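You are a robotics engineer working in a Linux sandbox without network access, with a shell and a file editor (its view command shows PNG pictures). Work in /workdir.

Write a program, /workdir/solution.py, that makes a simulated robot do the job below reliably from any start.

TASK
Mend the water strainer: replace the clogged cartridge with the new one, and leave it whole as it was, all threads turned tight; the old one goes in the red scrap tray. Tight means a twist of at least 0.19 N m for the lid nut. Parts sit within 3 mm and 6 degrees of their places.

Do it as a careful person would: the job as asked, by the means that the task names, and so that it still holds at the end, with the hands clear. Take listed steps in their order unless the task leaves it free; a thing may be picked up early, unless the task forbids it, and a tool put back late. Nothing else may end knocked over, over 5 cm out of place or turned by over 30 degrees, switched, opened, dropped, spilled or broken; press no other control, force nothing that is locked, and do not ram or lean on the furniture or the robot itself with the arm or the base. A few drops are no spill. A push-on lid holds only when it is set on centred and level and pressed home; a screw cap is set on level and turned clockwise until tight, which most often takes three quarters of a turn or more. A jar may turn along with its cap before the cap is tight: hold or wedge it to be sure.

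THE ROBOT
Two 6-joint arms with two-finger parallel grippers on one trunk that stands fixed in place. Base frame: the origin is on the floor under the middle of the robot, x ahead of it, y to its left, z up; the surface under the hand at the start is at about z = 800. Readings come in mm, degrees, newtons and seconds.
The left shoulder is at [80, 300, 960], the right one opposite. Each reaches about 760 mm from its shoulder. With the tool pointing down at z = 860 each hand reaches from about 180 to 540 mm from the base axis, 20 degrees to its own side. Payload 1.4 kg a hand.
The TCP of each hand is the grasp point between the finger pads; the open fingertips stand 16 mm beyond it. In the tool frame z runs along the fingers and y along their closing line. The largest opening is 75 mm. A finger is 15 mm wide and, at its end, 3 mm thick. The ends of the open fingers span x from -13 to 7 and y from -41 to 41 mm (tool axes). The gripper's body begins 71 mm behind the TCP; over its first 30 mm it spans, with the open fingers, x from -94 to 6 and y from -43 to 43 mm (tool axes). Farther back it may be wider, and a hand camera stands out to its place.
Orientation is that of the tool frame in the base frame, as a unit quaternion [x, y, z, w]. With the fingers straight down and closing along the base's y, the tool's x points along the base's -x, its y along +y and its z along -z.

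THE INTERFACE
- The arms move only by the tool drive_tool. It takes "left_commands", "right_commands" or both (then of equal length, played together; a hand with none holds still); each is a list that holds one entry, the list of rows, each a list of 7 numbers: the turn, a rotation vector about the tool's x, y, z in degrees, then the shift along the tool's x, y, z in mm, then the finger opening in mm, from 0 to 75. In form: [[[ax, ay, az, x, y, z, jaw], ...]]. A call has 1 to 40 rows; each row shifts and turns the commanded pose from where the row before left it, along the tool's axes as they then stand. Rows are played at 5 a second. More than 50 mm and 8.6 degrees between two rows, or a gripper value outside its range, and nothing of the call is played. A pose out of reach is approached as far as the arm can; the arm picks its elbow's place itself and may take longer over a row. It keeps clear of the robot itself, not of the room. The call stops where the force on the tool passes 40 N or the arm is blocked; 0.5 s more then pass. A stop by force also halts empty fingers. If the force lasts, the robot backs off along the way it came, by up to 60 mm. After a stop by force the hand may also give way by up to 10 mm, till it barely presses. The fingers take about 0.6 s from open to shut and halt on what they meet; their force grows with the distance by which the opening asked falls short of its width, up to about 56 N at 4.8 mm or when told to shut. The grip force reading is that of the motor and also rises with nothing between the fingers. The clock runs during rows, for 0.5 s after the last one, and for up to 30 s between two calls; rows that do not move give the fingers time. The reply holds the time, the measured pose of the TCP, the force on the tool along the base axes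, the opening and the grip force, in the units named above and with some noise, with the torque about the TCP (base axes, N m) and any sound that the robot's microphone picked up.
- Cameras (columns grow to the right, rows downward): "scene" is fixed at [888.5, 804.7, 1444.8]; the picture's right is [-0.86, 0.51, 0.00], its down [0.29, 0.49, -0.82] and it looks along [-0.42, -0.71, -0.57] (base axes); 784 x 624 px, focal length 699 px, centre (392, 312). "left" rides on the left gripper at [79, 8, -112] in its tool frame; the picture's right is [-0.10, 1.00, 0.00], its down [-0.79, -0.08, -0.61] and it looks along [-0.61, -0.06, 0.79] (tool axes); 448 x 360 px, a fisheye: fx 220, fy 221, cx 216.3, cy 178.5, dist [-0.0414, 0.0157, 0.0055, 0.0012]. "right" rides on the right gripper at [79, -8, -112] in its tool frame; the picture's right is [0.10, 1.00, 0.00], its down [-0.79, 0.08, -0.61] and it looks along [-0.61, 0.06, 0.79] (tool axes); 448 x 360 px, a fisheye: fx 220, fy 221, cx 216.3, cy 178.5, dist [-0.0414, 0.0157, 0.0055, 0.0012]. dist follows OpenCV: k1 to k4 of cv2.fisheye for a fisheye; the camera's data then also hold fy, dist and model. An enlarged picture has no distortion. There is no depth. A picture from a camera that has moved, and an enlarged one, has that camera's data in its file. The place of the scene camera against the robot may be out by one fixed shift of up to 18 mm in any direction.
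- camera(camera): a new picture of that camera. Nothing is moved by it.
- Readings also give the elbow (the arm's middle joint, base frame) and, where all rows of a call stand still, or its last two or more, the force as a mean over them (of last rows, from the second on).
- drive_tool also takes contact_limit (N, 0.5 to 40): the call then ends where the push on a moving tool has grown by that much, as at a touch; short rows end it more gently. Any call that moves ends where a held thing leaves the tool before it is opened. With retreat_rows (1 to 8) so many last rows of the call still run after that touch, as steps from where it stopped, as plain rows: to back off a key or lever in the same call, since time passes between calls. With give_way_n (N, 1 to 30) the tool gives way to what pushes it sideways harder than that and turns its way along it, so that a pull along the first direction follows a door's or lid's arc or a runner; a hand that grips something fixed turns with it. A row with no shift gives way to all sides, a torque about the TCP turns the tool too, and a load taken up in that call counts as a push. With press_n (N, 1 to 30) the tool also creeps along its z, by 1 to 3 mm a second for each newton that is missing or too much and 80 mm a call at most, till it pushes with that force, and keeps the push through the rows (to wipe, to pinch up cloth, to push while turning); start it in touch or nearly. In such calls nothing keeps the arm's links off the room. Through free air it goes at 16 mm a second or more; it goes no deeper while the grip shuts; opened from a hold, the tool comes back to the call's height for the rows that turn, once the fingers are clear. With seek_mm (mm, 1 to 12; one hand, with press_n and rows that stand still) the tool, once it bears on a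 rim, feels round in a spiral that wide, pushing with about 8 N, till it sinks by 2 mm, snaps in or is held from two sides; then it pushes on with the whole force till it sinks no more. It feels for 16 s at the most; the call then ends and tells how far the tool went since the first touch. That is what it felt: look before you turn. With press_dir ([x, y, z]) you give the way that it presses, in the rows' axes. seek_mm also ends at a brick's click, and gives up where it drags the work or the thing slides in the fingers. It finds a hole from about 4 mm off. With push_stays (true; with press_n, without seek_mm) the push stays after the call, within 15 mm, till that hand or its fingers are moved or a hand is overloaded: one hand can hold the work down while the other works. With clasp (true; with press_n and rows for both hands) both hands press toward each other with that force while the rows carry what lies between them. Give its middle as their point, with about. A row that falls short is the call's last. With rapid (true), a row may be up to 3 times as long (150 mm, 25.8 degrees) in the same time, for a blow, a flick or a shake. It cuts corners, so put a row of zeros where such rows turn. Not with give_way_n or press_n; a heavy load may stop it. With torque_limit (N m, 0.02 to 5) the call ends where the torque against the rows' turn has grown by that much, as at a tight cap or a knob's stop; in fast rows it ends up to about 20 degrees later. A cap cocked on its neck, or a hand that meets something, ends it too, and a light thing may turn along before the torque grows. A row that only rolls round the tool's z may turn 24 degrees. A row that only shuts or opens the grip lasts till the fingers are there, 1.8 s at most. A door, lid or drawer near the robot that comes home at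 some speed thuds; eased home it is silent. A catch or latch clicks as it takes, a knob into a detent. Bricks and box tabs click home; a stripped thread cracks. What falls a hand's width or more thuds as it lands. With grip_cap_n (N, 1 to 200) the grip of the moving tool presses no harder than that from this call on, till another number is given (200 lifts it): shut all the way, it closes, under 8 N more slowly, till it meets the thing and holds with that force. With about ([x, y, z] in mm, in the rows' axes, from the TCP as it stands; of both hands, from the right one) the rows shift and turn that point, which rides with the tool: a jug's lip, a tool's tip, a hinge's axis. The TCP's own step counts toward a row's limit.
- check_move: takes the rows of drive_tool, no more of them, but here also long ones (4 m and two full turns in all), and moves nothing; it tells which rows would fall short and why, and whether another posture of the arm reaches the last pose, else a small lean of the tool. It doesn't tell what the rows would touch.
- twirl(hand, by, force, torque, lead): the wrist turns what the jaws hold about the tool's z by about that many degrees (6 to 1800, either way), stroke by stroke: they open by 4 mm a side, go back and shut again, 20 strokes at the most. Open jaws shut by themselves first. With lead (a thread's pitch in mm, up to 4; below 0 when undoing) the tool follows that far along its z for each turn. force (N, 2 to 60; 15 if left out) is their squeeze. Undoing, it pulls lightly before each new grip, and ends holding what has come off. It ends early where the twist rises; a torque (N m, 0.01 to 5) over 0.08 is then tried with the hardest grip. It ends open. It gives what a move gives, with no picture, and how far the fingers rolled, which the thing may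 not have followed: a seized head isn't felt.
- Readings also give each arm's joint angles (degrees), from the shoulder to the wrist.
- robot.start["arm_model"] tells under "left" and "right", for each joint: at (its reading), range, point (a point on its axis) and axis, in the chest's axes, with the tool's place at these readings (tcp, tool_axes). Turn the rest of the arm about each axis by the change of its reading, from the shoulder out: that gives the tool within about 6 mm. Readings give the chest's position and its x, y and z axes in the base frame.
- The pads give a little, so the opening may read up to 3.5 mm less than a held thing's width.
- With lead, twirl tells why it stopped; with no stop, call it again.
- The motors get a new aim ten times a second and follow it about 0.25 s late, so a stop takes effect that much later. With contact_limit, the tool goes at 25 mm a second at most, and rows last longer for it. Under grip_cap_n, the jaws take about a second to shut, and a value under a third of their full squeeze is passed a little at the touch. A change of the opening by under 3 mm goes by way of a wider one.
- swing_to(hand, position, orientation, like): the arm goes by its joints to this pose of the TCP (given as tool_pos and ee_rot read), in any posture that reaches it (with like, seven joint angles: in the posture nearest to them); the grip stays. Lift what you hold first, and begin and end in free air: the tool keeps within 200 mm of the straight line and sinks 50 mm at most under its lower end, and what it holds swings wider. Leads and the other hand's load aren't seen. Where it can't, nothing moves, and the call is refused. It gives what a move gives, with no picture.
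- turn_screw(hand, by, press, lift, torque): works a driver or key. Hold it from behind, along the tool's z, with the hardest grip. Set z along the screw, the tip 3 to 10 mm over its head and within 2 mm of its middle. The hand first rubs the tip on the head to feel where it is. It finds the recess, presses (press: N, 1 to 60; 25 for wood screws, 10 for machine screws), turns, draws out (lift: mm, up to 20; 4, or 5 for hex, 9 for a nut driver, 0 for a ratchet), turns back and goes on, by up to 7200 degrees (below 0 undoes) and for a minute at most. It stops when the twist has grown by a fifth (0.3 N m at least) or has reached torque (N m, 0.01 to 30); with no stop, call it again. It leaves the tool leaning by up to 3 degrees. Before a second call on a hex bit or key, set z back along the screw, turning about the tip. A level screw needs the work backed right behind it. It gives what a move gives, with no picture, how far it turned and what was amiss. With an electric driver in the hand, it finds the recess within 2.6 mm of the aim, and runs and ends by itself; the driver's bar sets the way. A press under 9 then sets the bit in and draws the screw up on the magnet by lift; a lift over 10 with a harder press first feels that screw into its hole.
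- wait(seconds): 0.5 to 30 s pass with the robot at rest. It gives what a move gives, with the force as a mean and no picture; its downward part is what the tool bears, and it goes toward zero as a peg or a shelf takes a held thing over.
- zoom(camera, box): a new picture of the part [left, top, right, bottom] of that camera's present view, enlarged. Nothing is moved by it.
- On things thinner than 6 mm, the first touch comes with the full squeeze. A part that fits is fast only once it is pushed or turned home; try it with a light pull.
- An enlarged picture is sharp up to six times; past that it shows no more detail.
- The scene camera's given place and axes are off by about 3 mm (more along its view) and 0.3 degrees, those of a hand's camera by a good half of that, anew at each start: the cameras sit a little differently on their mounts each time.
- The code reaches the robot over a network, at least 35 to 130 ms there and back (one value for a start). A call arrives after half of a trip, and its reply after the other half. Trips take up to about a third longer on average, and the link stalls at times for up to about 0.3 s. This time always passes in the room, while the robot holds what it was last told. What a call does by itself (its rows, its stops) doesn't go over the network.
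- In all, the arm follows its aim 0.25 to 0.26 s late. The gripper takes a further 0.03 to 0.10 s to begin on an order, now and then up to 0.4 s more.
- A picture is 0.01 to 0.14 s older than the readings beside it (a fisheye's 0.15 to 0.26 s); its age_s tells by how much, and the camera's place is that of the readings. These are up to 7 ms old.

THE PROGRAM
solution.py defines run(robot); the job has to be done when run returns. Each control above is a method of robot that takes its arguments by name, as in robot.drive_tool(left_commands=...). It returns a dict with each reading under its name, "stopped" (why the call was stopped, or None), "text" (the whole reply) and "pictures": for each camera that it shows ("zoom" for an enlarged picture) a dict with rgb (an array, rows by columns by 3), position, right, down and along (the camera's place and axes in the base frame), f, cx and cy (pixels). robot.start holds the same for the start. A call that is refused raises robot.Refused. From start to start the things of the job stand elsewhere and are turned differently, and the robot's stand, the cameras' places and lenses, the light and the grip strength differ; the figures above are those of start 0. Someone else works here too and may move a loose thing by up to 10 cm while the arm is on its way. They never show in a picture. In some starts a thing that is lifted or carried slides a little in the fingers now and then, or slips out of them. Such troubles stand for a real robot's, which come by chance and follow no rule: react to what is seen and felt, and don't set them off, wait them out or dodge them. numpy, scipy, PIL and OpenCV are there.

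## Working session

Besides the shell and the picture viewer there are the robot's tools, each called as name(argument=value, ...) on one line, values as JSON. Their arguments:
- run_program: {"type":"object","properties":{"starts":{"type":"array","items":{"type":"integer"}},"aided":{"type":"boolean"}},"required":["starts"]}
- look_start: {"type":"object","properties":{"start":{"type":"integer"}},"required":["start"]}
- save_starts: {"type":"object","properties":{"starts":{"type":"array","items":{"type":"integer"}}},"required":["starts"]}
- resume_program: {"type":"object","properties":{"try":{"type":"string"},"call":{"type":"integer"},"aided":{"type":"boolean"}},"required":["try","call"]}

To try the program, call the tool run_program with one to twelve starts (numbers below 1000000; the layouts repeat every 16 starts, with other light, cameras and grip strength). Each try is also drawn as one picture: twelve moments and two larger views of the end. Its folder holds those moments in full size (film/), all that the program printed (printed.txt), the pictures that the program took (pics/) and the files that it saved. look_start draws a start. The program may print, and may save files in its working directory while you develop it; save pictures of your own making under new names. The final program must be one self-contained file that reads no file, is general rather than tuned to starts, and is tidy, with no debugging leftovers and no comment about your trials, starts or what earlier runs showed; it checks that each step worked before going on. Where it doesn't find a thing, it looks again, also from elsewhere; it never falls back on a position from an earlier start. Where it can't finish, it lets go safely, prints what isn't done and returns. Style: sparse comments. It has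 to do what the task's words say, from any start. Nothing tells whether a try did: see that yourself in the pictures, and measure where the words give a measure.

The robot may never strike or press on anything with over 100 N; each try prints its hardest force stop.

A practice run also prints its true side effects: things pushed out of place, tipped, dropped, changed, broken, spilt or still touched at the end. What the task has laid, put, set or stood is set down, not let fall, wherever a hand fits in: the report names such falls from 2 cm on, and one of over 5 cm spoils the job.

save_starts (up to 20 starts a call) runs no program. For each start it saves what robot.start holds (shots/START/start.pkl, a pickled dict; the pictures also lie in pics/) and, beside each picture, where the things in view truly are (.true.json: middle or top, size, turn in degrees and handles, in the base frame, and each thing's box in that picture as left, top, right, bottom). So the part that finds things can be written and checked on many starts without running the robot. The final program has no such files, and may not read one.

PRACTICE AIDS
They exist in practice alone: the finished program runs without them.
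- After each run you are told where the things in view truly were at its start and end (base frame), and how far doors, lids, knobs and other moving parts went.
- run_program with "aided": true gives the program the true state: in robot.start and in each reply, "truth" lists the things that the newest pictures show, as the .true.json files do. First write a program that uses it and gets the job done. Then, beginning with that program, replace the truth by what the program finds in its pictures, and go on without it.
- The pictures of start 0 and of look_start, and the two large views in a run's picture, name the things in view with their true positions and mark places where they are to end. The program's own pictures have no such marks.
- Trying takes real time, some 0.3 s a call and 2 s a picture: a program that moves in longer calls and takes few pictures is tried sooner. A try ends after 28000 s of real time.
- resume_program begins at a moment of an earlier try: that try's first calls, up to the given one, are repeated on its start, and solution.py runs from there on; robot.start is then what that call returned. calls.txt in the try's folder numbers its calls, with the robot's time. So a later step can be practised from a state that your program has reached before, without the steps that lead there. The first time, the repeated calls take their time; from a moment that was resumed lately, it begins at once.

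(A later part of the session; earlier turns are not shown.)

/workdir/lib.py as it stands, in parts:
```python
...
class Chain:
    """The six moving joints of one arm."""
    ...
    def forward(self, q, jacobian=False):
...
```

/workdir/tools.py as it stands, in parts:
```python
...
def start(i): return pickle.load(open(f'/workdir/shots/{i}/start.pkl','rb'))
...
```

```bash
cd /workdir && python3 - <<'E'
import re,numpy as np,pickle
from lib import *
from tools import start
np.set_printoptions(precision=2,suppress=True,linewidth=200)
for s in (0,3,7,9,12):
    st=start(s); ch=Chain(st,'right'); R0=Rotation.from_quat(st['right_ee_rot']).as_matrix()
    A=[];y=[]
    for l in open(f'runs/014_start{s}/out.txt'):
        m=re.search(r'MOVING \[(.*?)\] \[(.*?)\]',l)
        if m:
            d=np.array(m[1].split(),float); q=np.array(m[2].split(),float)
            R=ch.forward(q)[:3,:3]
            A.append(np.c_[np.eye(3),R]); y.append(d)
    A=np.vstack(A);y=np.concatenate(y)
    x=np.linalg.lstsq(A,y,rcond=None)[0]; print(s,x[:3],R0@x[3:],'rms',np.std(y-A@x),np.std(y))
E
ls runs/01[01]_start9 runs/008* | head -40
```

```text
0 [ 0.65 -0.67  1.04] [-0.8   0.74 -0.65] rms 0.1896850379667076 0.7423071958383495
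3 [ 1.15 -0.59 -1.17] [-0.9   0.42  1.17] rms 0.17606725648796043 0.7167581710855376
7 [ 0.86 -0.11  1.81] [-1.1   0.11 -1.84] rms 0.3719569174098706 0.702885705195661
9 [-0.37  1.13  0.45] [ 0.21 -1.22 -0.66] rms 0.18329511400513995 0.702187188132194
12 [0.22 0.38 3.08] [-1.33 -0.37 -3.03] rms 0.3053872000479118 0.6429670105896885
runs/008_start0:
calls.txt
dbg
film
film.png
out.txt
pics
printed.txt
solution.py

runs/010_start9:
calls.txt
dbg
film
film.png
log.pkl
out.txt
pics
printed.txt
solution.py

runs/011_start9:
calls.txt
dbg
film
film.png
log.pkl
out.txt
pics
printed.txt
solution.py
```

```bash
cd /workdir && grep -vE 'MOVING|sight|SLOW' runs/014_start3/out.txt | sed -n 12,75p | cut -c1-170
```

```text
[101|80] ===== take off the first nut
[101|80] choose right 10 25.5
[146|121]    settle [-0.6  0.4  1.8]
[148|129] stroke 199 23.4 [ -0.9   0.7 -60.9] [4.  0.8 2.9] [-20.  43. -10.] [448, -106, 859] y107 t0
[158|140]    back [1.8 1.2 1.4]
[160|148] stroke 398 23.9 [ -1.    0.6 -62.1] [ 0.  -2.5 -0.4] [-17.  37.  -8.] [448, -106, 859] y-53 t0
[170|158]    back [1.7 0.7 0.8]
[172|166] stroke 597 23.2 [ -2.1   0.7 -63.5] [-0.3 -2.3  0.1] [-5. 17. -9.] [448, -106, 860] y147 t0
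[182|177]    back [1.5 0.4 0.7]
[184|185] stroke 796 23.5 [ -1.6   1.1 -63.9] [-4.  -3.9  0.9] [ 22. -49.  -6.] [448, -106, 860] y-14 t0
[194|195]    back [0.6 0.  0.4]
[196|203] stroke 995 23.3 [ -2.3   0.8 -65. ] [-0.4 -2.4  0.2] [ 29. -53.  -6.] [449, -106, 861] y-174 t0
[206|213]    back [ 0.4 -1.4  0.2]
[208|221] stroke 1195 23.6 [ -3.1   1.7 -65.9] [-4.3 -5.6 -0.7] [ 31. -53.  -1.] [449, -106, 861] y26 t1
[218|231]    back [ 0.6 -0.6 -0.1]
[220|239] stroke 1394 23.3 [ -2.6   1.5 -66.5] [-3.1 -4.8 -1. ] [ 37. -53.  -4.] [449, -106, 862] y-134 t1
[230|249]    back [ 0.2 -0.9 -0.5]
[232|257] stroke 1593 23.1 [ -1.7   0.8 -68. ] [-2.1 -2.8  0.3] [ 0. -3. -3.] [448, -106, 864] y66 t2
[242|267]    back [-2.1 -2.  -4.3]
[250|273]    settle [-2.2 -1.5 -4.5]
[259|280]    settle [-1.5 -1.   2.6]
[268|286]    settle [-2.1 -1.8  2. ]
[269|289]    nudge [6.6 4.3 0. ] [ 0.4 -0.6 -0.1  6.3  4.3  0.2] [3.9 6.6 4.9] [-7.7 -8.1 -6.4]
[277|293]    settle [-1.8 -0.5  0.5]
[278|296]    nudge [ 5.4 -3.4  0. ] [ 0.5  0.1 -0.5  1.6 -2.   0.5] [7.7 6.6 4.9] [-7.7 -9.4 -6.4]
[286|300]    settle [-1.4 -1.5  0.2]
[288|308] stroke 1792 23.8 [ -1.9   1.1 -67.4] [-2.9 -4.6 -1.4] [ 2. -3. -2.] [448, -106, 863] y-95 t4
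[289|310] lift 0.09162266342229941 [-0.1 -1.4 -2.2]
[299|320]    back [ 0.3 -1.3 -2.3]
[301|328] stroke 1992 23.3 [ -1.9   1.1 -69.5] [-4.2 -4.3  0. ] [  6. -11.  -4.] [448, -106, 863] y105 t4
[302|330] lift 1.4441237969949725 [-1.4 -0.9 -1.7]
[312|341]    back [-0.1  0.3 -6. ]
[320|346]    settle [-0.3  0.7 -5.9]
[329|353]    settle [1.2 1.  4.7]
[338|360]    settle [0.7 0.7 3.7]
[347|367]    settle [0.6 0.1 3.1]
[356|374]    settle [-0.2 -0.7  2.4]
[358|382] stroke 2190 24.2 [ -2.   -0.  -66.2] [-2.1 -3.4 -0.6] [ 2. -2. -3.] [449, -105, 864] y-55 t7
[359|384] lift 1.2459401824404495 [-1.5 -1.  -2.4]
[369|393]    back [-2.   0.1 -5.5]
[377|399]    settle [-2.2  0.3 -5.5]
[386|406]    settle [-1.3  0.7  1.4]
[387|408]    nudge [ 2.8 -4.8  0. ] [ 0.2  0.8 -3.8  5.2 -6.6 -0.7] [1.8 6.1 2. ] [-7.7 -7.6 -6.4]
[395|412]    settle [-0.6 -0.9  0. ]
[397|421] stroke 2388 23.6 [ -2.8   0.2 -70.6] [-6.  -5.  -2.4] [ 3. -2. -4.] [449, -105, 866] y145 t9
[398|423] lift 3.9318110049065353 [-0.9 -1.1 -2.3]
[408|433]    back [ -3.3  -0.6 -16. ]
[416|438]    settle [ -3.7  -1.  -16.3]
[416|438] TROUBLE the part is not between the fingers settle_on:1025 < regrip_at:1222 < unscrew:1265 < take_off_nut:1240 < <lambda>:824
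[442|459] seek 0.88 [468.3 -47.4 804.7] -93.64646237697787 2.7467552429343933 ner body [450, -50, 830] y-91 t0
[442|459] choose right 10 22.3
[496|508]    settle [ 1.8 -1.2  5.8]
[505|515]    settle [ 1.4 -1.5  4.9]
[514|522]    settle [ 0.7 -2.   3.9]
[523|529]    settle [ 0.2 -2.7  3. ]
[532|536]    settle [-0.5 -3.2  2. ]
[533|538] TROUBLE the fingers missed a nut stroke:1229 < unscrew:1254 < take_off_nut:1240 < <lambda>:824
[560|559] seek 0.86 [462.4 -51.4 801.9] -93.68953221269099 2.4660137510044375 ner body [450, -50, 830] y-91 t0
[560|559] choose right 10 24.1
[605|602]    settle [0.2 0.3 1. ]
[606|604] TROUBLE the fingers missed a nut stroke:1229 < unscrew:1254 < take_off_nut:1240 < <lambda>:824
[608|608] end lid nut [451, 6, 858] y-91 t0 | lid nut [444, -83, 863] y143 t90 | iner lid [450, -50, 854] y-91 t0 | ner body [450, -50, 830] y-91 t0 | artridge [526, -233
```

```bash
cd /workdir && grep -vE 'MOVING|sight|SLOW' runs/014_start0/out.txt | sed -n '8,$p' | grep -vE 'settle|back|nudge' | cut -c1-190 | head -150
```

```text
[37|34] ===== take off the first nut
[37|34] choose right 10 38.2
[79|75] stroke 199 23.8 [ -0.3   1.6 -61.1] [ 2.1 -0.8  1.2] [-11.  41.  -4.] [390, -159, 859] y122 t1
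[91|92] stroke 398 23.3 [ -0.3   0.3 -62.7] [ 1.2 -0.1  0.3] [-10.  46.  -9.] [390, -159, 859] y-38 t1
[103|110] stroke 597 23.4 [ -0.8   1.7 -63.8] [2.6 0.2 0.7] [-7. 40. -1.] [390, -159, 860] y160 t0
[115|127] stroke 796 23.4 [ -0.1   0.3 -64.4] [ 1.4 -0.1  0.5] [ -1.  43. -10.] [391, -159, 860] y0 t0
[127|145] stroke 995 23.3 [ -1.1   1.2 -65. ] [ 2.7 -0.5  0.9] [-7. 43. -9.] [391, -159, 861] y-161 t0
[139|162] stroke 1194 23.6 [ -0.8   1.  -65.7] [ 2.5 -0.4 -0.4] [-14.  36.  -6.] [391, -159, 861] y39 t0
[151|179] stroke 1393 23.2 [ -1.    1.  -66.6] [ 1.8 -0.5 -0.2] [-2. 25. -4.] [391, -159, 862] y-121 t0
[163|196] stroke 1593 23.9 [ -1.5   1.8 -66.8] [-0.6 -1.2  0.2] [ 3. -4. -5.] [391, -158, 862] y79 t1
[175|213] stroke 1792 23.3 [ -0.8  -0.7 -68.1] [-0.4 -1.2  0.2] [ 4.  1. -3.] [391, -158, 862] y-80 t1
[176|215] lift 4.74934189771659 [ 1.4  0.1 -2.2]
[205|244] stroke 1991 23.2 [ -1.4   1.1 -68.3] [ 1.3 -1.4  0.9] [ 2. -4.  1.] [391, -158, 862] y112 t0
[206|246] lift 6.884333020402323 [ 1.5  0.3 -1.8]
[207|247] spot a nut [ 452.5 -237.5] 0 41
[210|252]    held a nut 0.80 [ 0.7  0.2 -0.1  0.3 -0.9 -0. ] tilt 1.2 23.2
[211|256] set [ 447.3 -236.8  799. ] [ 0.4 -0.   3. ]
[215|260]    examine a nut 0.57 [-2.  -0.9  1.2  0.1 -0.4  0. ] [ 446.  -237.5  801.2]
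[215|260] ===== take off the second nut
[215|260] choose right 10 33.3
[262|305] stroke 199 23.6 [ -1.3   1.  -62.8] [ 0.2 -3.  -0.2] [23. -7. -6.] [365, -50, 859] y122 t0
[274|322] stroke 399 23.7 [ -1.5   0.8 -63.6] [ 0.6 -1.5 -0.8] [ 37. -28.  -5.] [365, -50, 859] y-39 t0
[286|339] stroke 598 23.3 [ -1.5   0.5 -64. ] [ 0.8 -2.5  0.1] [ 46. -36.  -7.] [366, -50, 860] y161 t0
[298|356] stroke 797 23.6 [ -0.8   0.5 -64.5] [-1.5 -4.2 -0.6] [ 44. -45.  -6.] [366, -50, 860] y0 t0
[310|373] stroke 997 23.7 [ -2.    1.1 -65.1] [-1.1 -3.6  0.5] [ 40. -40.  -7.] [366, -49, 861] y-161 t1
[339|402] stroke 1195 23.5 [ -0.9  -0.3 -66. ] [-0.4 -3.4  1.7] [ 36. -40.  -4.] [366, -49, 861] y38 t1
[351|419] stroke 1395 23.4 [ -1.1   0.2 -66.8] [-2.6 -4.6 -1. ] [ 41. -41.  -5.] [366, -49, 862] y-121 t1
[363|437] stroke 1594 23.5 [ -0.8   0.5 -66.8] [ 0.9 -2.3  0.2] [ 2. -2. -7.] [365, -49, 862] y79 t2
[375|454] stroke 1793 23.4 [ -0.6  -0.7 -67.1] [ 1.  -1.4 -0.3] [ 3. -5. -6.] [365, -49, 863] y-80 t3
[376|456] lift 2.994585752933858 [ 1.5  0.2 -1.8]
[423|497] stroke 1991 23.4 [ -0.4   0.3 -66. ] [ 1.3 -1.2  0.2] [ 6. -1. -7.] [365, -49, 863] y121 t4
[424|499] lift 3.211852679865274 [ 1.2  0.4 -2. ]
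[436|516] stroke 2190 23.7 [  1.6  -0.9 -68.7] [-0.1 -1.6 -0.1] [ 0. -5. -5.] [365, -49, 862] y-40 t3
[437|518] lift 1.8191708063931173 [ 1.4 -0.4 -1.9]
[493|564] stroke 2389 23.5 [  0.3   0.6 -67.3] [ 1.3 -2.4  0. ] [ 5.  0. -2.] [365, -49, 862] y158 t3
[494|566] lift 4.544906413600643 [ 2.3  0.4 -1.2]
[532|600] stroke 2587 23.5 [  0.5   0.1 -68. ] [ 0.7 -3.2  0.1] [ 1. -1. -3.] [365, -49, 863] y-3 t4
[533|602] lift 2.0364811524309516 [ 0.7  0.5 -1.9]
[571|637] stroke 2786 23.6 [ -0.4  -0.1 -64.3] [ 0.5 -1.8  0.6] [ 3. -1. -5.] [365, -49, 863] y-164 t4
[572|639] lift 6.894612244033283 [ 2.2  1.2 -1.1]
[573|640] spot a nut [285. -45.] 0 43
[590|653]    held a nut 0.90 [1.9 1.5 0.8 0.8 1.  0. ] tilt 1.2 23.6
[591|656] set [282.6 -45.3 801.1] [-0.6  0.2  7.5]
[602|665]    examine a nut 0.68 [-1.5 -0.2  2.2  0.7 -0.4  0. ] [282.  -44.4 802.2]
[602|665] ===== take off the lid
[602|665] choose right 10 31.5
[634|691] grasp the lid 43.4 [-0.4 -0.6 -0.1]
[636|694] spot the lid [ 292.5 -157.5] -78 57
[640|698]    held the lid 0.79 [-0.6  0.3 -0.3  0.5 -0.1  0.4] tilt 0.9 43.4
[641|702] set [ 283.6 -161.1  801.3] [-0.5 -2.8  7. ]
[647|707]    examine the lid 0.88 [-1.1 -2.5  0.7  0.2 -0.1  0.2] [ 284.4 -160.4  800.7]
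[647|707] ===== scrap the old cartridge
[647|707] choose left 20 15.4
[666|722] seek 0.37 [618.6 380.3 800.1] -113.53308889478133 4.0146788696670805 ner body [378, -104, 830] y-77 t0
[671|726] seek 0.95 [ 394.8 -113.5  817.4] -75.32854845004861 3.8920938741570907 ner body [378, -104, 830] y-77 t0
[698|754] grasp the old cartridge 30.7 [-0.8 -0.7  0.2]
[699|755] pull [-0.5  1.3 58.4] [-0.8  1.  -2.3] artridge [378, -104, 841] y-77 t1 | ner body [378, -104, 830] y-77 t0
[700|757] pull [-0.4  1.2 75.9] [-1.3  1.1 -2.2] artridge [378, -104, 859] y-77 t1 | ner body [378, -104, 830] y-77 t0
[701|760] pull [ 0.5  0.  98.7] [-1.   1.  -2.4] artridge [379, -105, 881] y-77 t1 | ner body [378, -104, 830] y-77 t0
[712|768]    examine the tray 0.83 [-11.3  -3.9  -3.9   1.1  -0.6   0.3] [413.5 115.2 796.1]
[713|771] set [413.4 103.8 801.9] [0.6 0.2 6.8] artridge [420, 107, 829] y-39 t1 | rap tray [418, 113, 815] y-89 t0
[723|778] artridge [421, 107, 829] y-39 t0 | rap tray [418, 113, 815] y-89 t0
[723|778] ===== fit the new cartridge
[723|778] choose right 10 18.9
[733|789]    examine the new cartridge 0.95 [ 5.3 -0.7 -2.3  0.7 -0.9  0. ] [482.1 -87.7 799.7]
[742|796]    examine the new cartridge 0.95 [-0.3  0.5 -3.2  0.7 -0.5  0. ] [481.9 -87.2 798.8]
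[751|802]    examine the new cartridge 0.95 [ 0.2 -0.  -2.7  0.7 -0.6  0. ] [482.  -87.2 799.3]
[760|808]    examine the new cartridge 0.95 [ 0.3  0.2 -3.   0.6 -0.6  0. ] [482.4 -87.  799. ]
[764|811]    examine the new cartridge 0.95 [-0.7 -0.3 -2.3  0.7 -0.5  0. ] [481.6 -87.3 799.7]
[773|817]    examine the new cartridge 0.95 [ 0.1  0.2 -3.1  0.7 -0.5  0. ] [481.7 -87.1 798.9]
[774|819] grasp the new cartridge 30.2 [4.6 2.1 1.4]
[794|835]    held the new cartridge 0.94 [ 0.5 -0.2  0.4  0.8 -0.5  0. ] tilt 0.3 30.2
[803|841]    servo 3.1 [3.6 3.9]
[812|848]    servo 3.0 [0.5 0.1]
[821|854] dipped -10.1 [-0.6  0.4 31.9] [-1.7 -1.5  0. ] artridge [378, -104, 858] y157 t2 | artridge [421, 107, 829] y-39 t0 | lid nut [277, -51, 808] y107 t0 | lid nut [443, -239, 808] y0 
[830|862] lowered -1.2 [-0.4 -0.8  6.8] [3.5 2.4 0.6] artridge [378, -105, 833] y157 t0 | artridge [421, 107, 829] y-39 t0 | lid nut [277, -51, 808] y107 t0 | lid nut [443, -239, 808] y0 t0
[833|865] artridge [378, -105, 833] y157 t0 | ner body [378, -104, 830] y-77 t0
[833|865] choose right 10 33.0
[835|867]    examine the lid 0.88 [-3.9 -1.5  0.2 -0.1  0.2  0.5] [ 280.4 -161.9  800.2]
[837|870]    examine the lid 0.88 [ 0.4 -0.6 -0.   0.   0.2 -0. ] [ 280.9 -162.5  800. ]
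[839|872]    examine the lid 0.87 [-0.8  1.2 -0.   0.1  0.3  0.2] [ 280.1 -161.3  800. ]
[843|876]    examine the lid 0.87 [-0.1 -0.3 -0.   0.1  0.3 -0.1] [ 280.  -161.6  800. ]
[852|882]    examine the lid 0.86 [ 0.2  0.2 -0.2  0.1  0.2 -0. ] [ 280.2 -161.4  799.8]
[854|884]    examine the lid 0.87 [-0.1 -0.2  0.   0.1  0.3  0.1] [ 280.1 -161.7  800. ]
[855|886] grasp the lid 43.7 [ 0.1 -0.7 -0.5]
[859|891]    held the lid 0.88 [-0.7  1.6  0.1  0.4  0.5  0.2] tilt 2.1 43.7
[861|893]    servo 0.1 [4.7 1.4 0.1]
[863|895]    servo 0.1 [4.8 1.2 0. ]
[865|897]    servo 0.2 [4.8 1.3 0. ]
[867|900]    servo 0.3 [4.8 1.2 0. ]
[869|902]    servo 0.3 [4.8 1.2 0. ]
[871|904]    servo 0.4 [ 4.9  1.2 -0. ]
[873|906]    servo 0.6 [ 4.9  1.1 -0. ]
[875|908]    servo 0.8 [ 5.   1.3 -0. ]
[877|910]    servo 0.9 [ 5.1  1.2 -0.1]
[880|914] dipped -0.1 [-4.9 -0.7 60.9] [-3.1 -3.6  2.9] iner lid [373, -105, 873] y-77 t0 | lid nut [443, -239, 808] y0 t0 | lid nut [277, -51, 808] y107 t0 | lid nut [443, -239, 808] y0 t0
[882|916] pushed -0.1 [-4.9 -0.5 60.9] [-2.8 -2.7  1.4]
[887|920]    held the lid 0.88 [ 0.2  0.1 -0.1  0.  -0.5  0.1] tilt 0.7 43.7
[889|922]    servo 1.9 [ 4.2  0.6 -0.1]
[891|924]    servo 1.6 [ 0.4  0.2 -0. ]
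[893|927] dipped -12.3 [-0.4 -0.2 48.7] [-0.9 -0.7 -2. ] iner lid [377, -104, 861] y-77 t1 | lid nut [443, -239, 808] y0 t0 | lid nut [277, -51, 808] y107 t0 | lid nut [443, -239, 808] y0 t0
[895|929] lowered 0.7 [ 0.4  0.6 42.7] [ 2.4  1.1 -3.4] iner lid [377, -104, 855] y-77 t2 | lid nut [443, -239, 808] y0 t0 | lid nut [277, -51, 808] y107 t0 | lid nut [443, -239, 808] y0 t0
[898|932] iner lid [378, -104, 854] y-77 t0 | ner body [378, -104, 830] y-77 t0
[898|932] ===== screw on the second nut
[898|932] choose right 10 34.0
[907|939]    examine a nut 0.70 [-6.  -5.8  1.5  0.4 -0.1  0. ] [276.  -50.2 801.5]
[916|947]    examine a nut 0.02 [-1.7  2.2  0.2 -0.  -0.  -0. ] [274.3 -48.  800.2]
[934|959] seek 0.91 [ 378.3 -102.2  798.2] -76.59243927187599 0.8043290526097291 ner body [378, -104, 830] y-77 t0
[934|959] choose right 10 33.9
[943|968]    examine a nut 0.00 [ 0.9  1.3  0.1 -0.   0.   0. ] [276.9 -48.8 800.1]
[959|977]    examine a nut 0.21 [ 2.3 12.7  0.8 -0.   0.1  0. ] [194.8 215.2 800.8]
[967|981]    examine a nut 0.17 [ 3.5  5.   0.  -0.   0.  -0. ] [341.  -97.5 800. ]
[975|986]    examine a nut 0.15 [ 4.  -2.4  0.3 -0.  -0.  -0. ] [ 349.  -132.4  800.3]
[983|991]    examine a nut 0.29 [ 4.8 10.3  0.2  0.1  0.5 -0. ] [609.8 -82.2 800.2]
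[986|994]    examine a nut 0.00 [0. 0. 0. 0. 0. 0.] [ 592.5 -537.5  800. ]
[989|995]    examine a nut 0.56 [ 17.  -11.6   1.   -0.2   0.1   0. ] [ 437.  -236.6  801. ]
[990|995]    examine a nut 0.13 [ 8.6  4.6  1.1  0.   0.  -0. ] [476.1 209.6 801.1]
[991|995]    examine a nut 0.26 [ 5.   4.2  0.7 -0.   0.1 -0. ] [522.5 351.7 800.7]
[991|995] choose right 10 33.9
[993|1000]    examine a nut 0.63 [ 3.7 -0.9  0.   0.1 -0.   0. ] [ 440.8 -237.5  800. ]
[995|1003]    examine a nut 0.63 [ 0.5 -0.2 -0.9 -0.1  0.1 -0. ] [ 441.3 -237.7  799.1]
[1004|1010]    examine a nut 0.63 [-0.2 -0.4 -0.8 -0.1  0.1 -0. ] [ 441.1 -238.1  799.2]
[1005|1012] grasp a nut 23.3 [ 2.9  0.1 -0.9]
[1015|1020]    held a nut 0.88 [ 1.3  1.1 -0.7 -0.2  0.2 -0. ] tilt 0.4 23.3
[1024|1027]    servo 8.4 [1.6 1.6]
[1033|1033]    servo 8.7 [0.1 0.9]
[1042|1039]    servo 8.9 [-0.4  0.2]
[1044|1042] dipped -6.5 [ 0.8 -0.5 54.5] [-2.7 -2.9  2.1] lid nut [365, -50, 862] y30 t0 | lid nut [295, -119, 808] y107 t0 | lid nut [365, -50, 862] y30 t0
[1044|1042] lowered 0.5 [ 0.8 -0.5 54.5] [-2.7 -2.9  2.1] lid nut [365, -50, 862] y30 t0 | lid nut [295, -119, 808] y107 t0 | lid nut [365, -50, 862] y30 t0
[1093|1088] stroke -198 23.8 [ -2.1   1.8 -62.6] [-1.7 -0.5  1. ] [-19.  16.   6.] [365, -50, 861] y-169 t0
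[1140|1128] stroke -397 23.7 [ -2.1   2.5 -65.9] [-1.3  0.1  2.4] [-17.  15.   5.] [365, -50, 861] y-8 t0
[1152|1146] stroke -596 23.5 [ -1.5   2.3 -65. ] [-0.5 -0.2  1.8] [-17.  14.   8.] [365, -50, 860] y153 t0
[1181|1174] stroke -795 23.3 [ -2.1   2.4 -65.5] [1.8 1.8 0. ] [-13.   8.   4.] [365, -50, 860] y-46 t0
[1193|1191] stroke -993 23.5 [ -2.   3. -65.] [2.7 2.  0.1] [-10.   9.   7.] [365, -50, 859] y112 t0
[1205|1209] stroke -1192 23.7 [ -2.5   3.7 -64.3] [1.9 1.4 0.4] [-17.  14.   8.] [365, -50, 859] y-89 t0
[1217|1226] stroke -1391 24.2 [ -2.1   2.4 -62.7] [2.1 1.3 0.7] [-15.  14.   7.] [365, -50, 858] y70 t0
[1246|1254] stroke -1589 23.8 [ -1.2   1.1 -60.2] [ 3.4  2.6 -0.4] [-17.   6.  38.] [365, -50, 858] y4 t0
[1303|1297]    tighten 22 0.41 0.11 23.5 [365, -50, 858] y4 t0
[1304|1298]    tighten 19 0.50 0.11 23.5 [365, -50, 858] y1 t0
[1306|1301] ===== screw on the first nut
[1306|1301] choose right 10 37.0
[1308|1304]    examine a nut 0.06 [20.7 -6.1  1.2  0.   0.  -0. ] [ 466.7 -243.6  801.2]
[1310|1304]    examine a nut 0.18 [ 0.4  5.5 -0.2 -0.   0.  -0. ] [ 385.4 -179.5  799.8]
[1311|1304]    examine a nut 0.34 [-0.3  7.4  0.1  0.2 -0.1 -0. ] [379.7   9.9 800.1]
[1312|1304]    examine a nut 0.24 [-6.2 -1.5 -0.6  0.  -0.  -0. ] [ 411.3 -159.   799.4]
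[1313|1304]    examine a nut 0.27 [ 7.1  0.2  0.4 -0.2  0.1  0. ] [ 637.1 -227.3  800.4]
[1325|1315]    examine a nut 0.32 [-8.  -2.8  0.4 -0.1  0.   0. ] [419.5 -27.8 800.4]
[1326|1315]    examine a nut 0.00 [0. 0. 0. 0. 0. 0.] [ 590.  -582.5  800. ]
[1327|1315]    examine a nut 0.18 [ 9.9  6.9  0.5  0.   0.  -0. ] [ 607.4 -535.6  800.5]
[1328|1315]    examine a nut 0.14 [7.8 2.5 0.9 0.  0.  0. ] [490.3 217.5 800.9]
```

```bash
cd /workdir && grep -vE 'MOVING|sight|SLOW' runs/014_start0/out.txt | awk -F'[][|]' '$2>1328' | grep -vE 'settle|nudge|examine a nut 0.[0-4]' | cut -c1-130; echo ======; grep -vE 'MOVING|sight|SLOW' runs/014_start7/out.txt | awk -F'[][|]' '$2>1196' | grep -vE 'settle|nudge|examine a nut 0.[0-4]|back' | cut -c1-130
```

```text
[1359|1338]    examine a nut 0.68 [ 10.  -17.2   2.8  -0.   -0.5   0. ] [ 295.  -114.7  802.8]
[1359|1338] choose right 10 37.3
[1368|1345]    examine a nut 0.58 [ 1.9 -2.7  1.9  0.2 -0.3  0. ] [ 296.9 -117.5  801.9]
[1377|1352]    examine a nut 0.67 [-0.2  0.4  0.5  0.1 -0.1 -0. ] [ 296.7 -117.   800.5]
[1386|1359]    examine a nut 0.68 [-0.2 -0.3  0.3  0.1 -0.1 -0. ] [ 296.5 -117.3  800.3]
[1395|1365]    examine a nut 0.67 [ 0.6  0.7  0.4  0.1 -0.1 -0. ] [ 297.1 -116.6  800.4]
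[1404|1371]    examine a nut 0.67 [-0.8 -0.7  0.4  0.1 -0.1 -0. ] [ 296.3 -117.3  800.4]
[1405|1372] grasp a nut 23.3 [-0.1  0.2 -0.4]
[1418|1383]    held a nut 0.88 [ 0.9  0.8 -0.6  0.6 -0.5  0. ] tilt 0.5 23.3
[1427|1389]    servo 8.3 [0.2 5.1]
[1436|1395]    servo 6.5 [ 0.9 -0.3]
[1442|1399]    servo 4.8 [0.9 2.1]
[1444|1402]    servo 2.0 [ 1.2 -0.4]
[1453|1408]    servo 1.2 [2.  2.3]
[1455|1410]    servo 8.7 [1.6 2. ]
[1457|1412]    servo 8.6 [0.3 1.2]
[1459|1414]    servo 7.9 [0.4 0.2]
[1461|1417] dipped -0.8 [-0.7 -0.4 60.2] [-2.3 -0.1  6.5] lid nut [365, -50, 858] y1 t0 | lid nut [389, -160, 869] y92 t2 | lid nu
[1470|1423] pushed -7.5 [ 0.8  0.6 53.5] [-0.3  1.6  2. ]
[1470|1423] lowered -0.5 [ 0.8  0.6 53.5] [-0.3  1.6  2. ] lid nut [365, -50, 858] y1 t0 | lid nut [391, -159, 862] y92 t0 | lid n
[1555|1492] stroke -200 23.7 [ -1.6   1.7 -67.6] [-1.5  0.2  2.3] [-10.   0.   7.] [391, -159, 861] y-107 t0
[1565|1502]    back [ 0.9 -0.2 -0.7]
[1567|1510] stroke -400 23.8 [ -1.1   2.6 -63.4] [-1.4 -1.2  2.8] [-9. -1. 11.] [391, -159, 861] y49 t0
[1577|1519]    back [-1.4 -0.3  1.8]
[1579|1527] stroke -600 23.7 [ -1.2   1.4 -60.8] [-0.5  0.   2.3] [-11.   5.   3.] [391, -159, 860] y-152 t0
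[1589|1536]    back [0.6 0.9 6.3]
[1617|1560] stroke -800 23.9 [ -1.6   1.9 -64.7] [2.1 2.  1.3] [-11.  -7.   8.] [391, -159, 860] y4 t0
[1627|1570]    back [1.1 0.7 0.2]
[1629|1577] stroke -1000 23.8 [ -1.1   1.9 -62.5] [2.4 2.8 0. ] [-14.   4.   5.] [391, -159, 859] y163 t0
[1639|1587]    back [1.4 0.9 2.7]
[1641|1595] stroke -1200 23.9 [ -1.2   2.  -59.6] [1.9 1.2 0.2] [-17.  13.   5.] [391, -159, 859] y-43 t0
[1651|1604]    back [2.  0.7 4.8]
[1688|1635] stroke -1401 24.0 [ -1.8   1.6 -61.2] [1.2 1.6 0.3] [-13.  13.   8.] [391, -159, 858] y116 t0
[1698|1644]    back [4.  0.4 2.7]
[1735|1673] STOP stopped in row 17 (right hand): the held thing left the tool; the commanded pose is now the measured one t: 1673.
left_tool_pos: [230.2, 298.1, 1005.3]
rig t_elbow: [147.2, -264.1, 1213.6]
[1735|1673] TROUBLE a move was stopped play:597 < drive:609 < swivel:635 < roll:1200 < stroke:1230 < screw_on:1278 < <lambda>:831
[1754|1685] seek 0.20 [422.  142.9 807.3] -159.15485747105296 1.195367661764729 ner body [378, -104, 830] y-77 t0
[1762|1692] seek 0.84 [ 380.3 -103.   799.8] -76.85047233466392 1.6650884360700167 ner body [378, -104, 830] y-77 t0
[1838|1758] stroke -1599 23.7 [ -2.1   4.  -60.1] [-2.9 -1.7  0.3] [ 14. -14.  18.] [391, -159, 858] y69 t0
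[1848|1767]    back [-5.2 -0.9 -1.3]
[1894|1804] stroke -1599 0.2 [  2.8 -18.  -64.4] [-3.1  4.7 -0.1] [ 13. -23.  -1.] [391, -159, 858] y68 t0
[1904|1814]    back [-2.5 -0.3 -1.3]
[1950|1851] STOP stopped in row 27 (right hand): the held thing left the tool; the commanded pose is now the measured one t: 1851.
left_tool_pos: [230.2, 298.1, 1005.2]
right joints allow a turn about the tool's z of: [30.0, -200.0]
[1950|1851] TROUBLE a move was stopped play:597 < drive:609 < swivel:635 < roll:1200 < stroke:1230 < screw_on:1278 < <lambda>:831
[1964|1862] seek 0.82 [ 381.6 -104.8  800.4] -78.17922638860593 1.7654364418495734 ner body [378, -104, 830] y-77 t0
[2040|1929] stroke -1797 24.1 [  1.4  -6.7 -61.2] [-1.4  2.6 -0.2] [ 1.  2. 20.] [391, -159, 858] y66 t0
[2050|1939]    back [ 0.2 -1.2  0.7]
[2052|1946] STOP stopped in row 24 (right hand): the held thing left the tool; the commanded pose is now the measured one t: 1945.
left_tool_pos: [230.2, 298.1, 1005.2]
ri ht_elbow: [178.4, -254.0, 1202.8]
right joints allow a turn about the tool's z of: [70.0, -170.0]
[2052|1946] TROUBLE a move was stopped play:597 < drive:609 < swivel:635 < roll:1200 < stroke:1230 < screw_on:1278 < <lambda>:831
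[2054|1949] end lid nut [391, -159, 858] y65 t0 | lid nut [365, -50, 858] y1 t0 | iner lid [378, -104, 854] y-77 t0 | ner body [37
======
[1199|1109]    examine the new cartridge 0.85 [-0.4 -1.8  2.2  0.1 -0.5  0. ] [ 448.8 -205.3  804.2]
[1201|1112]    examine the new cartridge 0.76 [ 0.8 -0.2  2.3 -0.1 -0.3  0. ] [ 449.5 -205.4  804.3]
[1203|1114]    examine the new cartridge 0.75 [ 0.  -0.1  2.6 -0.1 -0.3  0. ] [ 449.5 -205.5  804.6]
[1205|1115]    examine the new cartridge 0.76 [-0.1 -0.   2.5 -0.1 -0.3  0. ] [ 449.5 -205.6  804.5]
[1207|1117]    examine the new cartridge 0.76 [-0.2  0.   2.5 -0.1 -0.3  0. ] [ 449.3 -205.5  804.5]
[1209|1119]    examine the new cartridge 0.76 [-0.   0.   2.9 -0.1 -0.3  0. ] [ 449.3 -205.5  804.9]
[1210|1121] grasp the new cartridge 30.5 [-0.2  0.  -1. ]
[1228|1135]    gate [-35.   -0.8   2.2   0.4  -0.6   0.9] 40.86751470241811
[1245|1146]    held the new cartridge 0.94 [-1.6 -0.1  0.   0.2 -0.8  0. ] tilt 0.2 30.5
[1254|1153]    servo 5.9 [3.  0.8]
[1263|1159]    servo 6.4 [-1.  -1.3]
[1272|1166]    servo 5.9 [1.1 1.6]
[1281|1172]    servo 5.9 [1.7 0.1]
[1290|1178]    servo 6.1 [-2.9 -2.6]
[1299|1185]    servo 5.5 [-0.6 -1.1]
[1308|1191]    servo 5.0 [1.6 2.2]
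[1317|1197]    servo 4.9 [2.  0.4]
[1326|1203]    servo 5.2 [-2.2 -2.2]
[1336|1212] dipped -6.4 [ 0.1 -0.2 35.6] [-0.6 -0.9  1.1] artridge [432, 11, 861] y-46 t1 | artridge [407, 194, 829] y-42 t0 | lid
[1345|1219] lowered -1.0 [-0.5  0.1  7. ] [4.3 3.9 2.2] artridge [431, 11, 833] y-46 t0 | artridge [407, 194, 829] y-42 t0 | lid n
[1355|1227] artridge [431, 11, 833] y-46 t0 | ner body [432, 11, 830] y-70 t0
[1355|1227] choose right 10 15.5
[1357|1229]    examine the lid 0.16 [-10.8   4.4   0.5   0.    0.1   0.9] [326.4 -15.3 800.5]
[1359|1229]    examine the lid 0.87 [ 1.4 -0.3  0.6 -0.4  0.6 -5.2] [298.6 -25.1 800.6]
[1359|1229] choose right 10 15.5
[1361|1233]    examine the lid 0.90 [ 0.5 -0.3  0.1 -0.6  0.4  0. ] [299.1 -25.4 800.1]
[1370|1240]    examine the lid 0.84 [ 0.6  1.4 -0.9 -0.5  0.4  0.2] [299.7 -24.1 799.1]
[1372|1242]    examine the lid 0.85 [-0.3 -0.1 -0.5 -0.5  0.5 -0.1] [299.4 -24.1 799.5]
[1373|1244] grasp the lid 43.6 [-0.1  1.6  0.3]
[1390|1261] TROUBLE the hand does not get over the strainer hover:955 < insert:1144 < fit_lid:1388
[1395|1264] seek 0.97 [416.2   6.2 799.8] -70.18046109846618 0.38918959562852246 ner body [432, 11, 830] y-70 t0
[1401|1272]    held the lid 0.90 [ 1.3  0.6  0.3  1.7 -3.1  0.3] tilt 2.2 43.6
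[1403|1274]    servo -1.4 [-0.  -0.1 -0.2]
[1405|1277]    servo 0.7 [ 1.   0.2 -0.3]
[1407|1279]    servo 0.6 [ 0.9  0.3 -0.3]
[1409|1281]    servo 0.8 [ 0.9  0.3 -0.3]
[1411|1283]    servo 0.8 [ 0.9  0.6 -0.3]
[1413|1285]    servo 1.8 [ 0.7  0.7 -0.2]
[1415|1287]    servo 0.1 [-1.8 -1.5 -0. ]
[1424|1294]    servo -1.4 [-0.2 -0.1 -0.1]
[1433|1300]    servo 4.0 [ 0.9  1.  -0. ]
[1436|1304] dipped -11.9 [ 0.3 -0.2 49.1] [ 1.   1.2 -3. ] iner lid [431, 11, 862] y-70 t2 | lid nut [397, -130, 808] y3 t0 | lid 
[1438|1306] lowered -1.4 [ 1.   0.1 40.6] [5.2 4.8 5.7] iner lid [432, 11, 854] y-70 t0 | lid nut [397, -130, 808] y3 t0 | lid nut
[1441|1310] iner lid [432, 11, 854] y-70 t0 | ner body [432, 11, 830] y-70 t0
[1441|1310] ===== screw on the second nut
[1441|1310] choose left 10 27.6
[1452|1322]    examine a nut 0.74 [-0.2 -1.2  1.4  0.1 -0.1 -0. ] [338.5 110.3 801.4]
[1461|1329]    examine a nut 0.72 [ 0.6 -1.6  0.3  0.   0.1  0. ] [339.1 108.8 800.3]
[1470|1335]    examine a nut 0.74 [-0.1  0.4 -0.4  0.1  0.1  0. ] [339.  109.2 799.6]
[1479|1342]    examine a nut 0.71 [-0.2 -0.7 -0.1  0.1  0.1  0. ] [338.8 108.5 799.9]
[1488|1348]    examine a nut 0.73 [-0.1  0.6 -0.   0.2  0.1  0. ] [338.6 109.1 800. ]
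[1489|1350] grasp a nut 23.4 [-1.5  0.3 -0.3]
[1507|1363]    gate [41.8  5.3 -2.2  0.6 -0.1 -1. ] 46.719515797147814
[1524|1374]    held a nut 0.74 [ 1.2 -1.8 -0.1 -0.2 -0.4  0. ] tilt 0.6 23.4
[1533|1380]    servo 8.8 [2.2 0.5]
[1542|1386]    servo 9.1 [0.1 0.7]
[1551|1392]    servo 8.8 [ 0.9 -0.3]
[1560|1398]    servo 9.7 [-0.4  0.5]
[1562|1400]    servo 9.1 [0.6 0.1]
[1571|1408] dipped -6.8 [-0.8  1.2 54.2] [-2.   0.9  2.5] lid nut [397, -130, 808] y3 t0 | lid nut [413, 64, 862] y-174 t0 | lid n
[1571|1408] lowered 0.2 [-0.8  1.2 54.2] [-2.   0.9  2.5] lid nut [397, -130, 808] y3 t0 | lid nut [413, 64, 862] y-174 t0 | lid n
[1610|1446] stroke -199 23.5 [ -1.6  -1.5 -64.5] [-1.2  2.1  0.4] [-8.  5. 11.] [413, 64, 861] y-13 t0
[1622|1462] stroke -399 24.0 [ -1.4  -0.4 -63.8] [-1.   1.8  1.4] [-14. -13.   7.] [413, 64, 861] y148 t0
[1651|1491] stroke -598 24.1 [ -1.7  -0.9 -64.4] [-1.   2.2  1.4] [-14. -14.   3.] [413, 64, 860] y-52 t0
[1663|1508] stroke -797 23.5 [ -1.5  -0.8 -64.4] [-0.5  0.9 -0.9] [-15. -20.   7.] [413, 64, 860] y109 t0
[1675|1525] stroke -996 23.6 [ -1.4  -0.3 -63.9] [-0.5  2.5  0.3] [-15. -20.   7.] [413, 64, 859] y-92 t0
[1687|1542] stroke -1196 23.8 [ -1.6  -0.6 -62.7] [2.8 0.4 0.4] [-22. -25.  10.] [413, 64, 859] y68 t0
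[1699|1560] stroke -1395 24.0 [ -1.6  -0.5 -62. ] [ 1.2  0.3 -0.1] [-17. -19.   7.] [413, 64, 858] y-132 t0
[1711|1577] stroke -1592 23.5 [ -0.7  -0.  -62.3] [ 1.4 -1.7  0.7] [-1. -3. 41.] [413, 64, 858] y162 t0
[1717|1586]    tighten 22 0.37 0.03 23.3 [413, 64, 858] y161 t0
[1718|1587]    tighten 19 0.48 0.03 23.3 [413, 64, 858] y159 t0
[1720|1590] ===== screw on the first nut
[1720|1590] choose right 10 10.5
[1730|1601]    examine a nut 0.72 [-7.4 -4.2 -0.1  0.2 -0.1  0. ] [ 380.5 -135.   799.9]
[1739|1608]    examine a nut 0.74 [ 1.9 -0.7 -1.  -0.1  0.1 -0. ] [ 382.4 -135.7  799. ]
[1748|1614]    examine a nut 0.73 [-0.3  0.6 -1.  -0.1  0.  -0. ] [ 382.1 -135.1  799. ]
[1756|1619]    examine a nut 0.73 [ 0.6 -0.4 -0.8 -0.2 -0.  -0. ] [ 382.7 -135.6  799.2]
[1758|1621]    examine a nut 0.73 [-0.1 -0.1 -1.4 -0.1 -0.  -0. ] [ 382.6 -135.7  798.6]
[1760|1623]    examine a nut 0.73 [-0.2 -0.1 -1.4 -0.2  0.  -0. ] [ 382.4 -135.7  798.6]
[1761|1624] grasp a nut 23.3 [-0.5 -0.6  0.6]
[1774|1635]    gate [-40.3  -1.5   0.2   0.3   0.6   0.3] 32.87262187806088
[1799|1651]    held a nut 0.89 [-0.3  1.1 -1.3  0.2  0.   0. ] tilt 0.2 23.3
[1801|1653]    servo 12.1 [ 1.1 -0.4]
[1810|1659]    servo 8.8 [ 0.9 -0.6]
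[1819|1666]    servo 9.4 [-1.2 -0.6]
[1823|1668]    servo 10.2 [1.3 0.6]
[1832|1675]    servo 10.5 [-0.9  0.6]
[1841|1681]    servo 10.9 [-0.2 -0.5]
[1850|1688] dipped -6.8 [-0.1  1.1 54.2] [-2.7 -1.5  1.4] lid nut [451, -41, 862] y9 t0 | lid nut [413, 64, 858] y159 t0 | lid nut
[1850|1688] lowered 0.2 [-0.1  1.1 54.2] [-2.7 -1.5  1.4] lid nut [451, -41, 862] y9 t0 | lid nut [413, 64, 858] y159 t0 | lid nut
[1885|1726] stroke -199 23.6 [ -1.3  -0.  -65. ] [-4.1 -0.6 -0.2] [-9. -6.  7.] [451, -41, 861] y171 t0
[1897|1744] stroke -398 23.7 [ -2.7   1.1 -64.5] [-2.   0.5  1. ] [-7. -7.  5.] [451, -41, 861] y-31 t0
[1909|1761] stroke -597 23.9 [ -2.4   0.2 -64.5] [-1.9  0.4  0.8] [-14.  -7.   5.] [451, -41, 860] y129 t0
[1921|1778] stroke -796 24.0 [ -2.2   0.1 -65.7] [ 2.9  3.1 -1.8] [-8. -7.  6.] [451, -41, 860] y-71 t0
[1933|1796] stroke -995 23.8 [ -2.1   1.2 -65. ] [-2.4  0.9 -0.4] [ -5. -17.   6.] [451, -41, 859] y89 t0
[1945|1814] stroke -1194 24.1 [ -1.8   0.8 -65.3] [-1.6  0.8  0.4] [ -1. -15.   6.] [451, -41, 859] y-111 t0
[2001|1859] stroke -1393 23.8 [ -2.    0.4 -64.5] [ 1.4  1.9 -0.1] [ -3. -14.   2.] [451, -41, 858] y50 t0
[2013|1876] STOP stopped in row 22 (right hand): the held thing left the tool; the commanded pose is now the measured one t: 1875.
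left_tool_pos: [198.3, 304.4, 1008.9]
ri t_elbow: [235.1, -191.6, 1147.4]
right joints allow a turn about the tool's z of: [80.0, -160.0]
[2013|1876] TROUBLE a move was stopped play:597 < drive:609 < swivel:635 < roll:1200 < stroke:1230 < screw_on:1278 < <lambda>:831
[2020|1880] seek 0.84 [419.8   6.5 799.4] -69.6961964032772 0.35079459818349973 ner body [432, 11, 830] y-70 t0
[2067|1926] stroke -1591 24.0 [ -0.6  -2.5 -65.7] [-2.6 -1.4 -0.3] [ 5.  3. 23.] [451, -41, 858] y-15 t0
[2124|1968]    tighten 22 0.37 0.05 23.4 [451, -41, 858] y-15 t0
[2125|1970]    tighten 19 0.49 0.05 23.4 [451, -41, 858] y-17 t0
[2128|1975] end lid nut [413, 64, 858] y159 t0 | lid nut [451, -41, 858] y-17 t0 | iner lid [432, 11, 854] y-70 t0 | ner body [432
```

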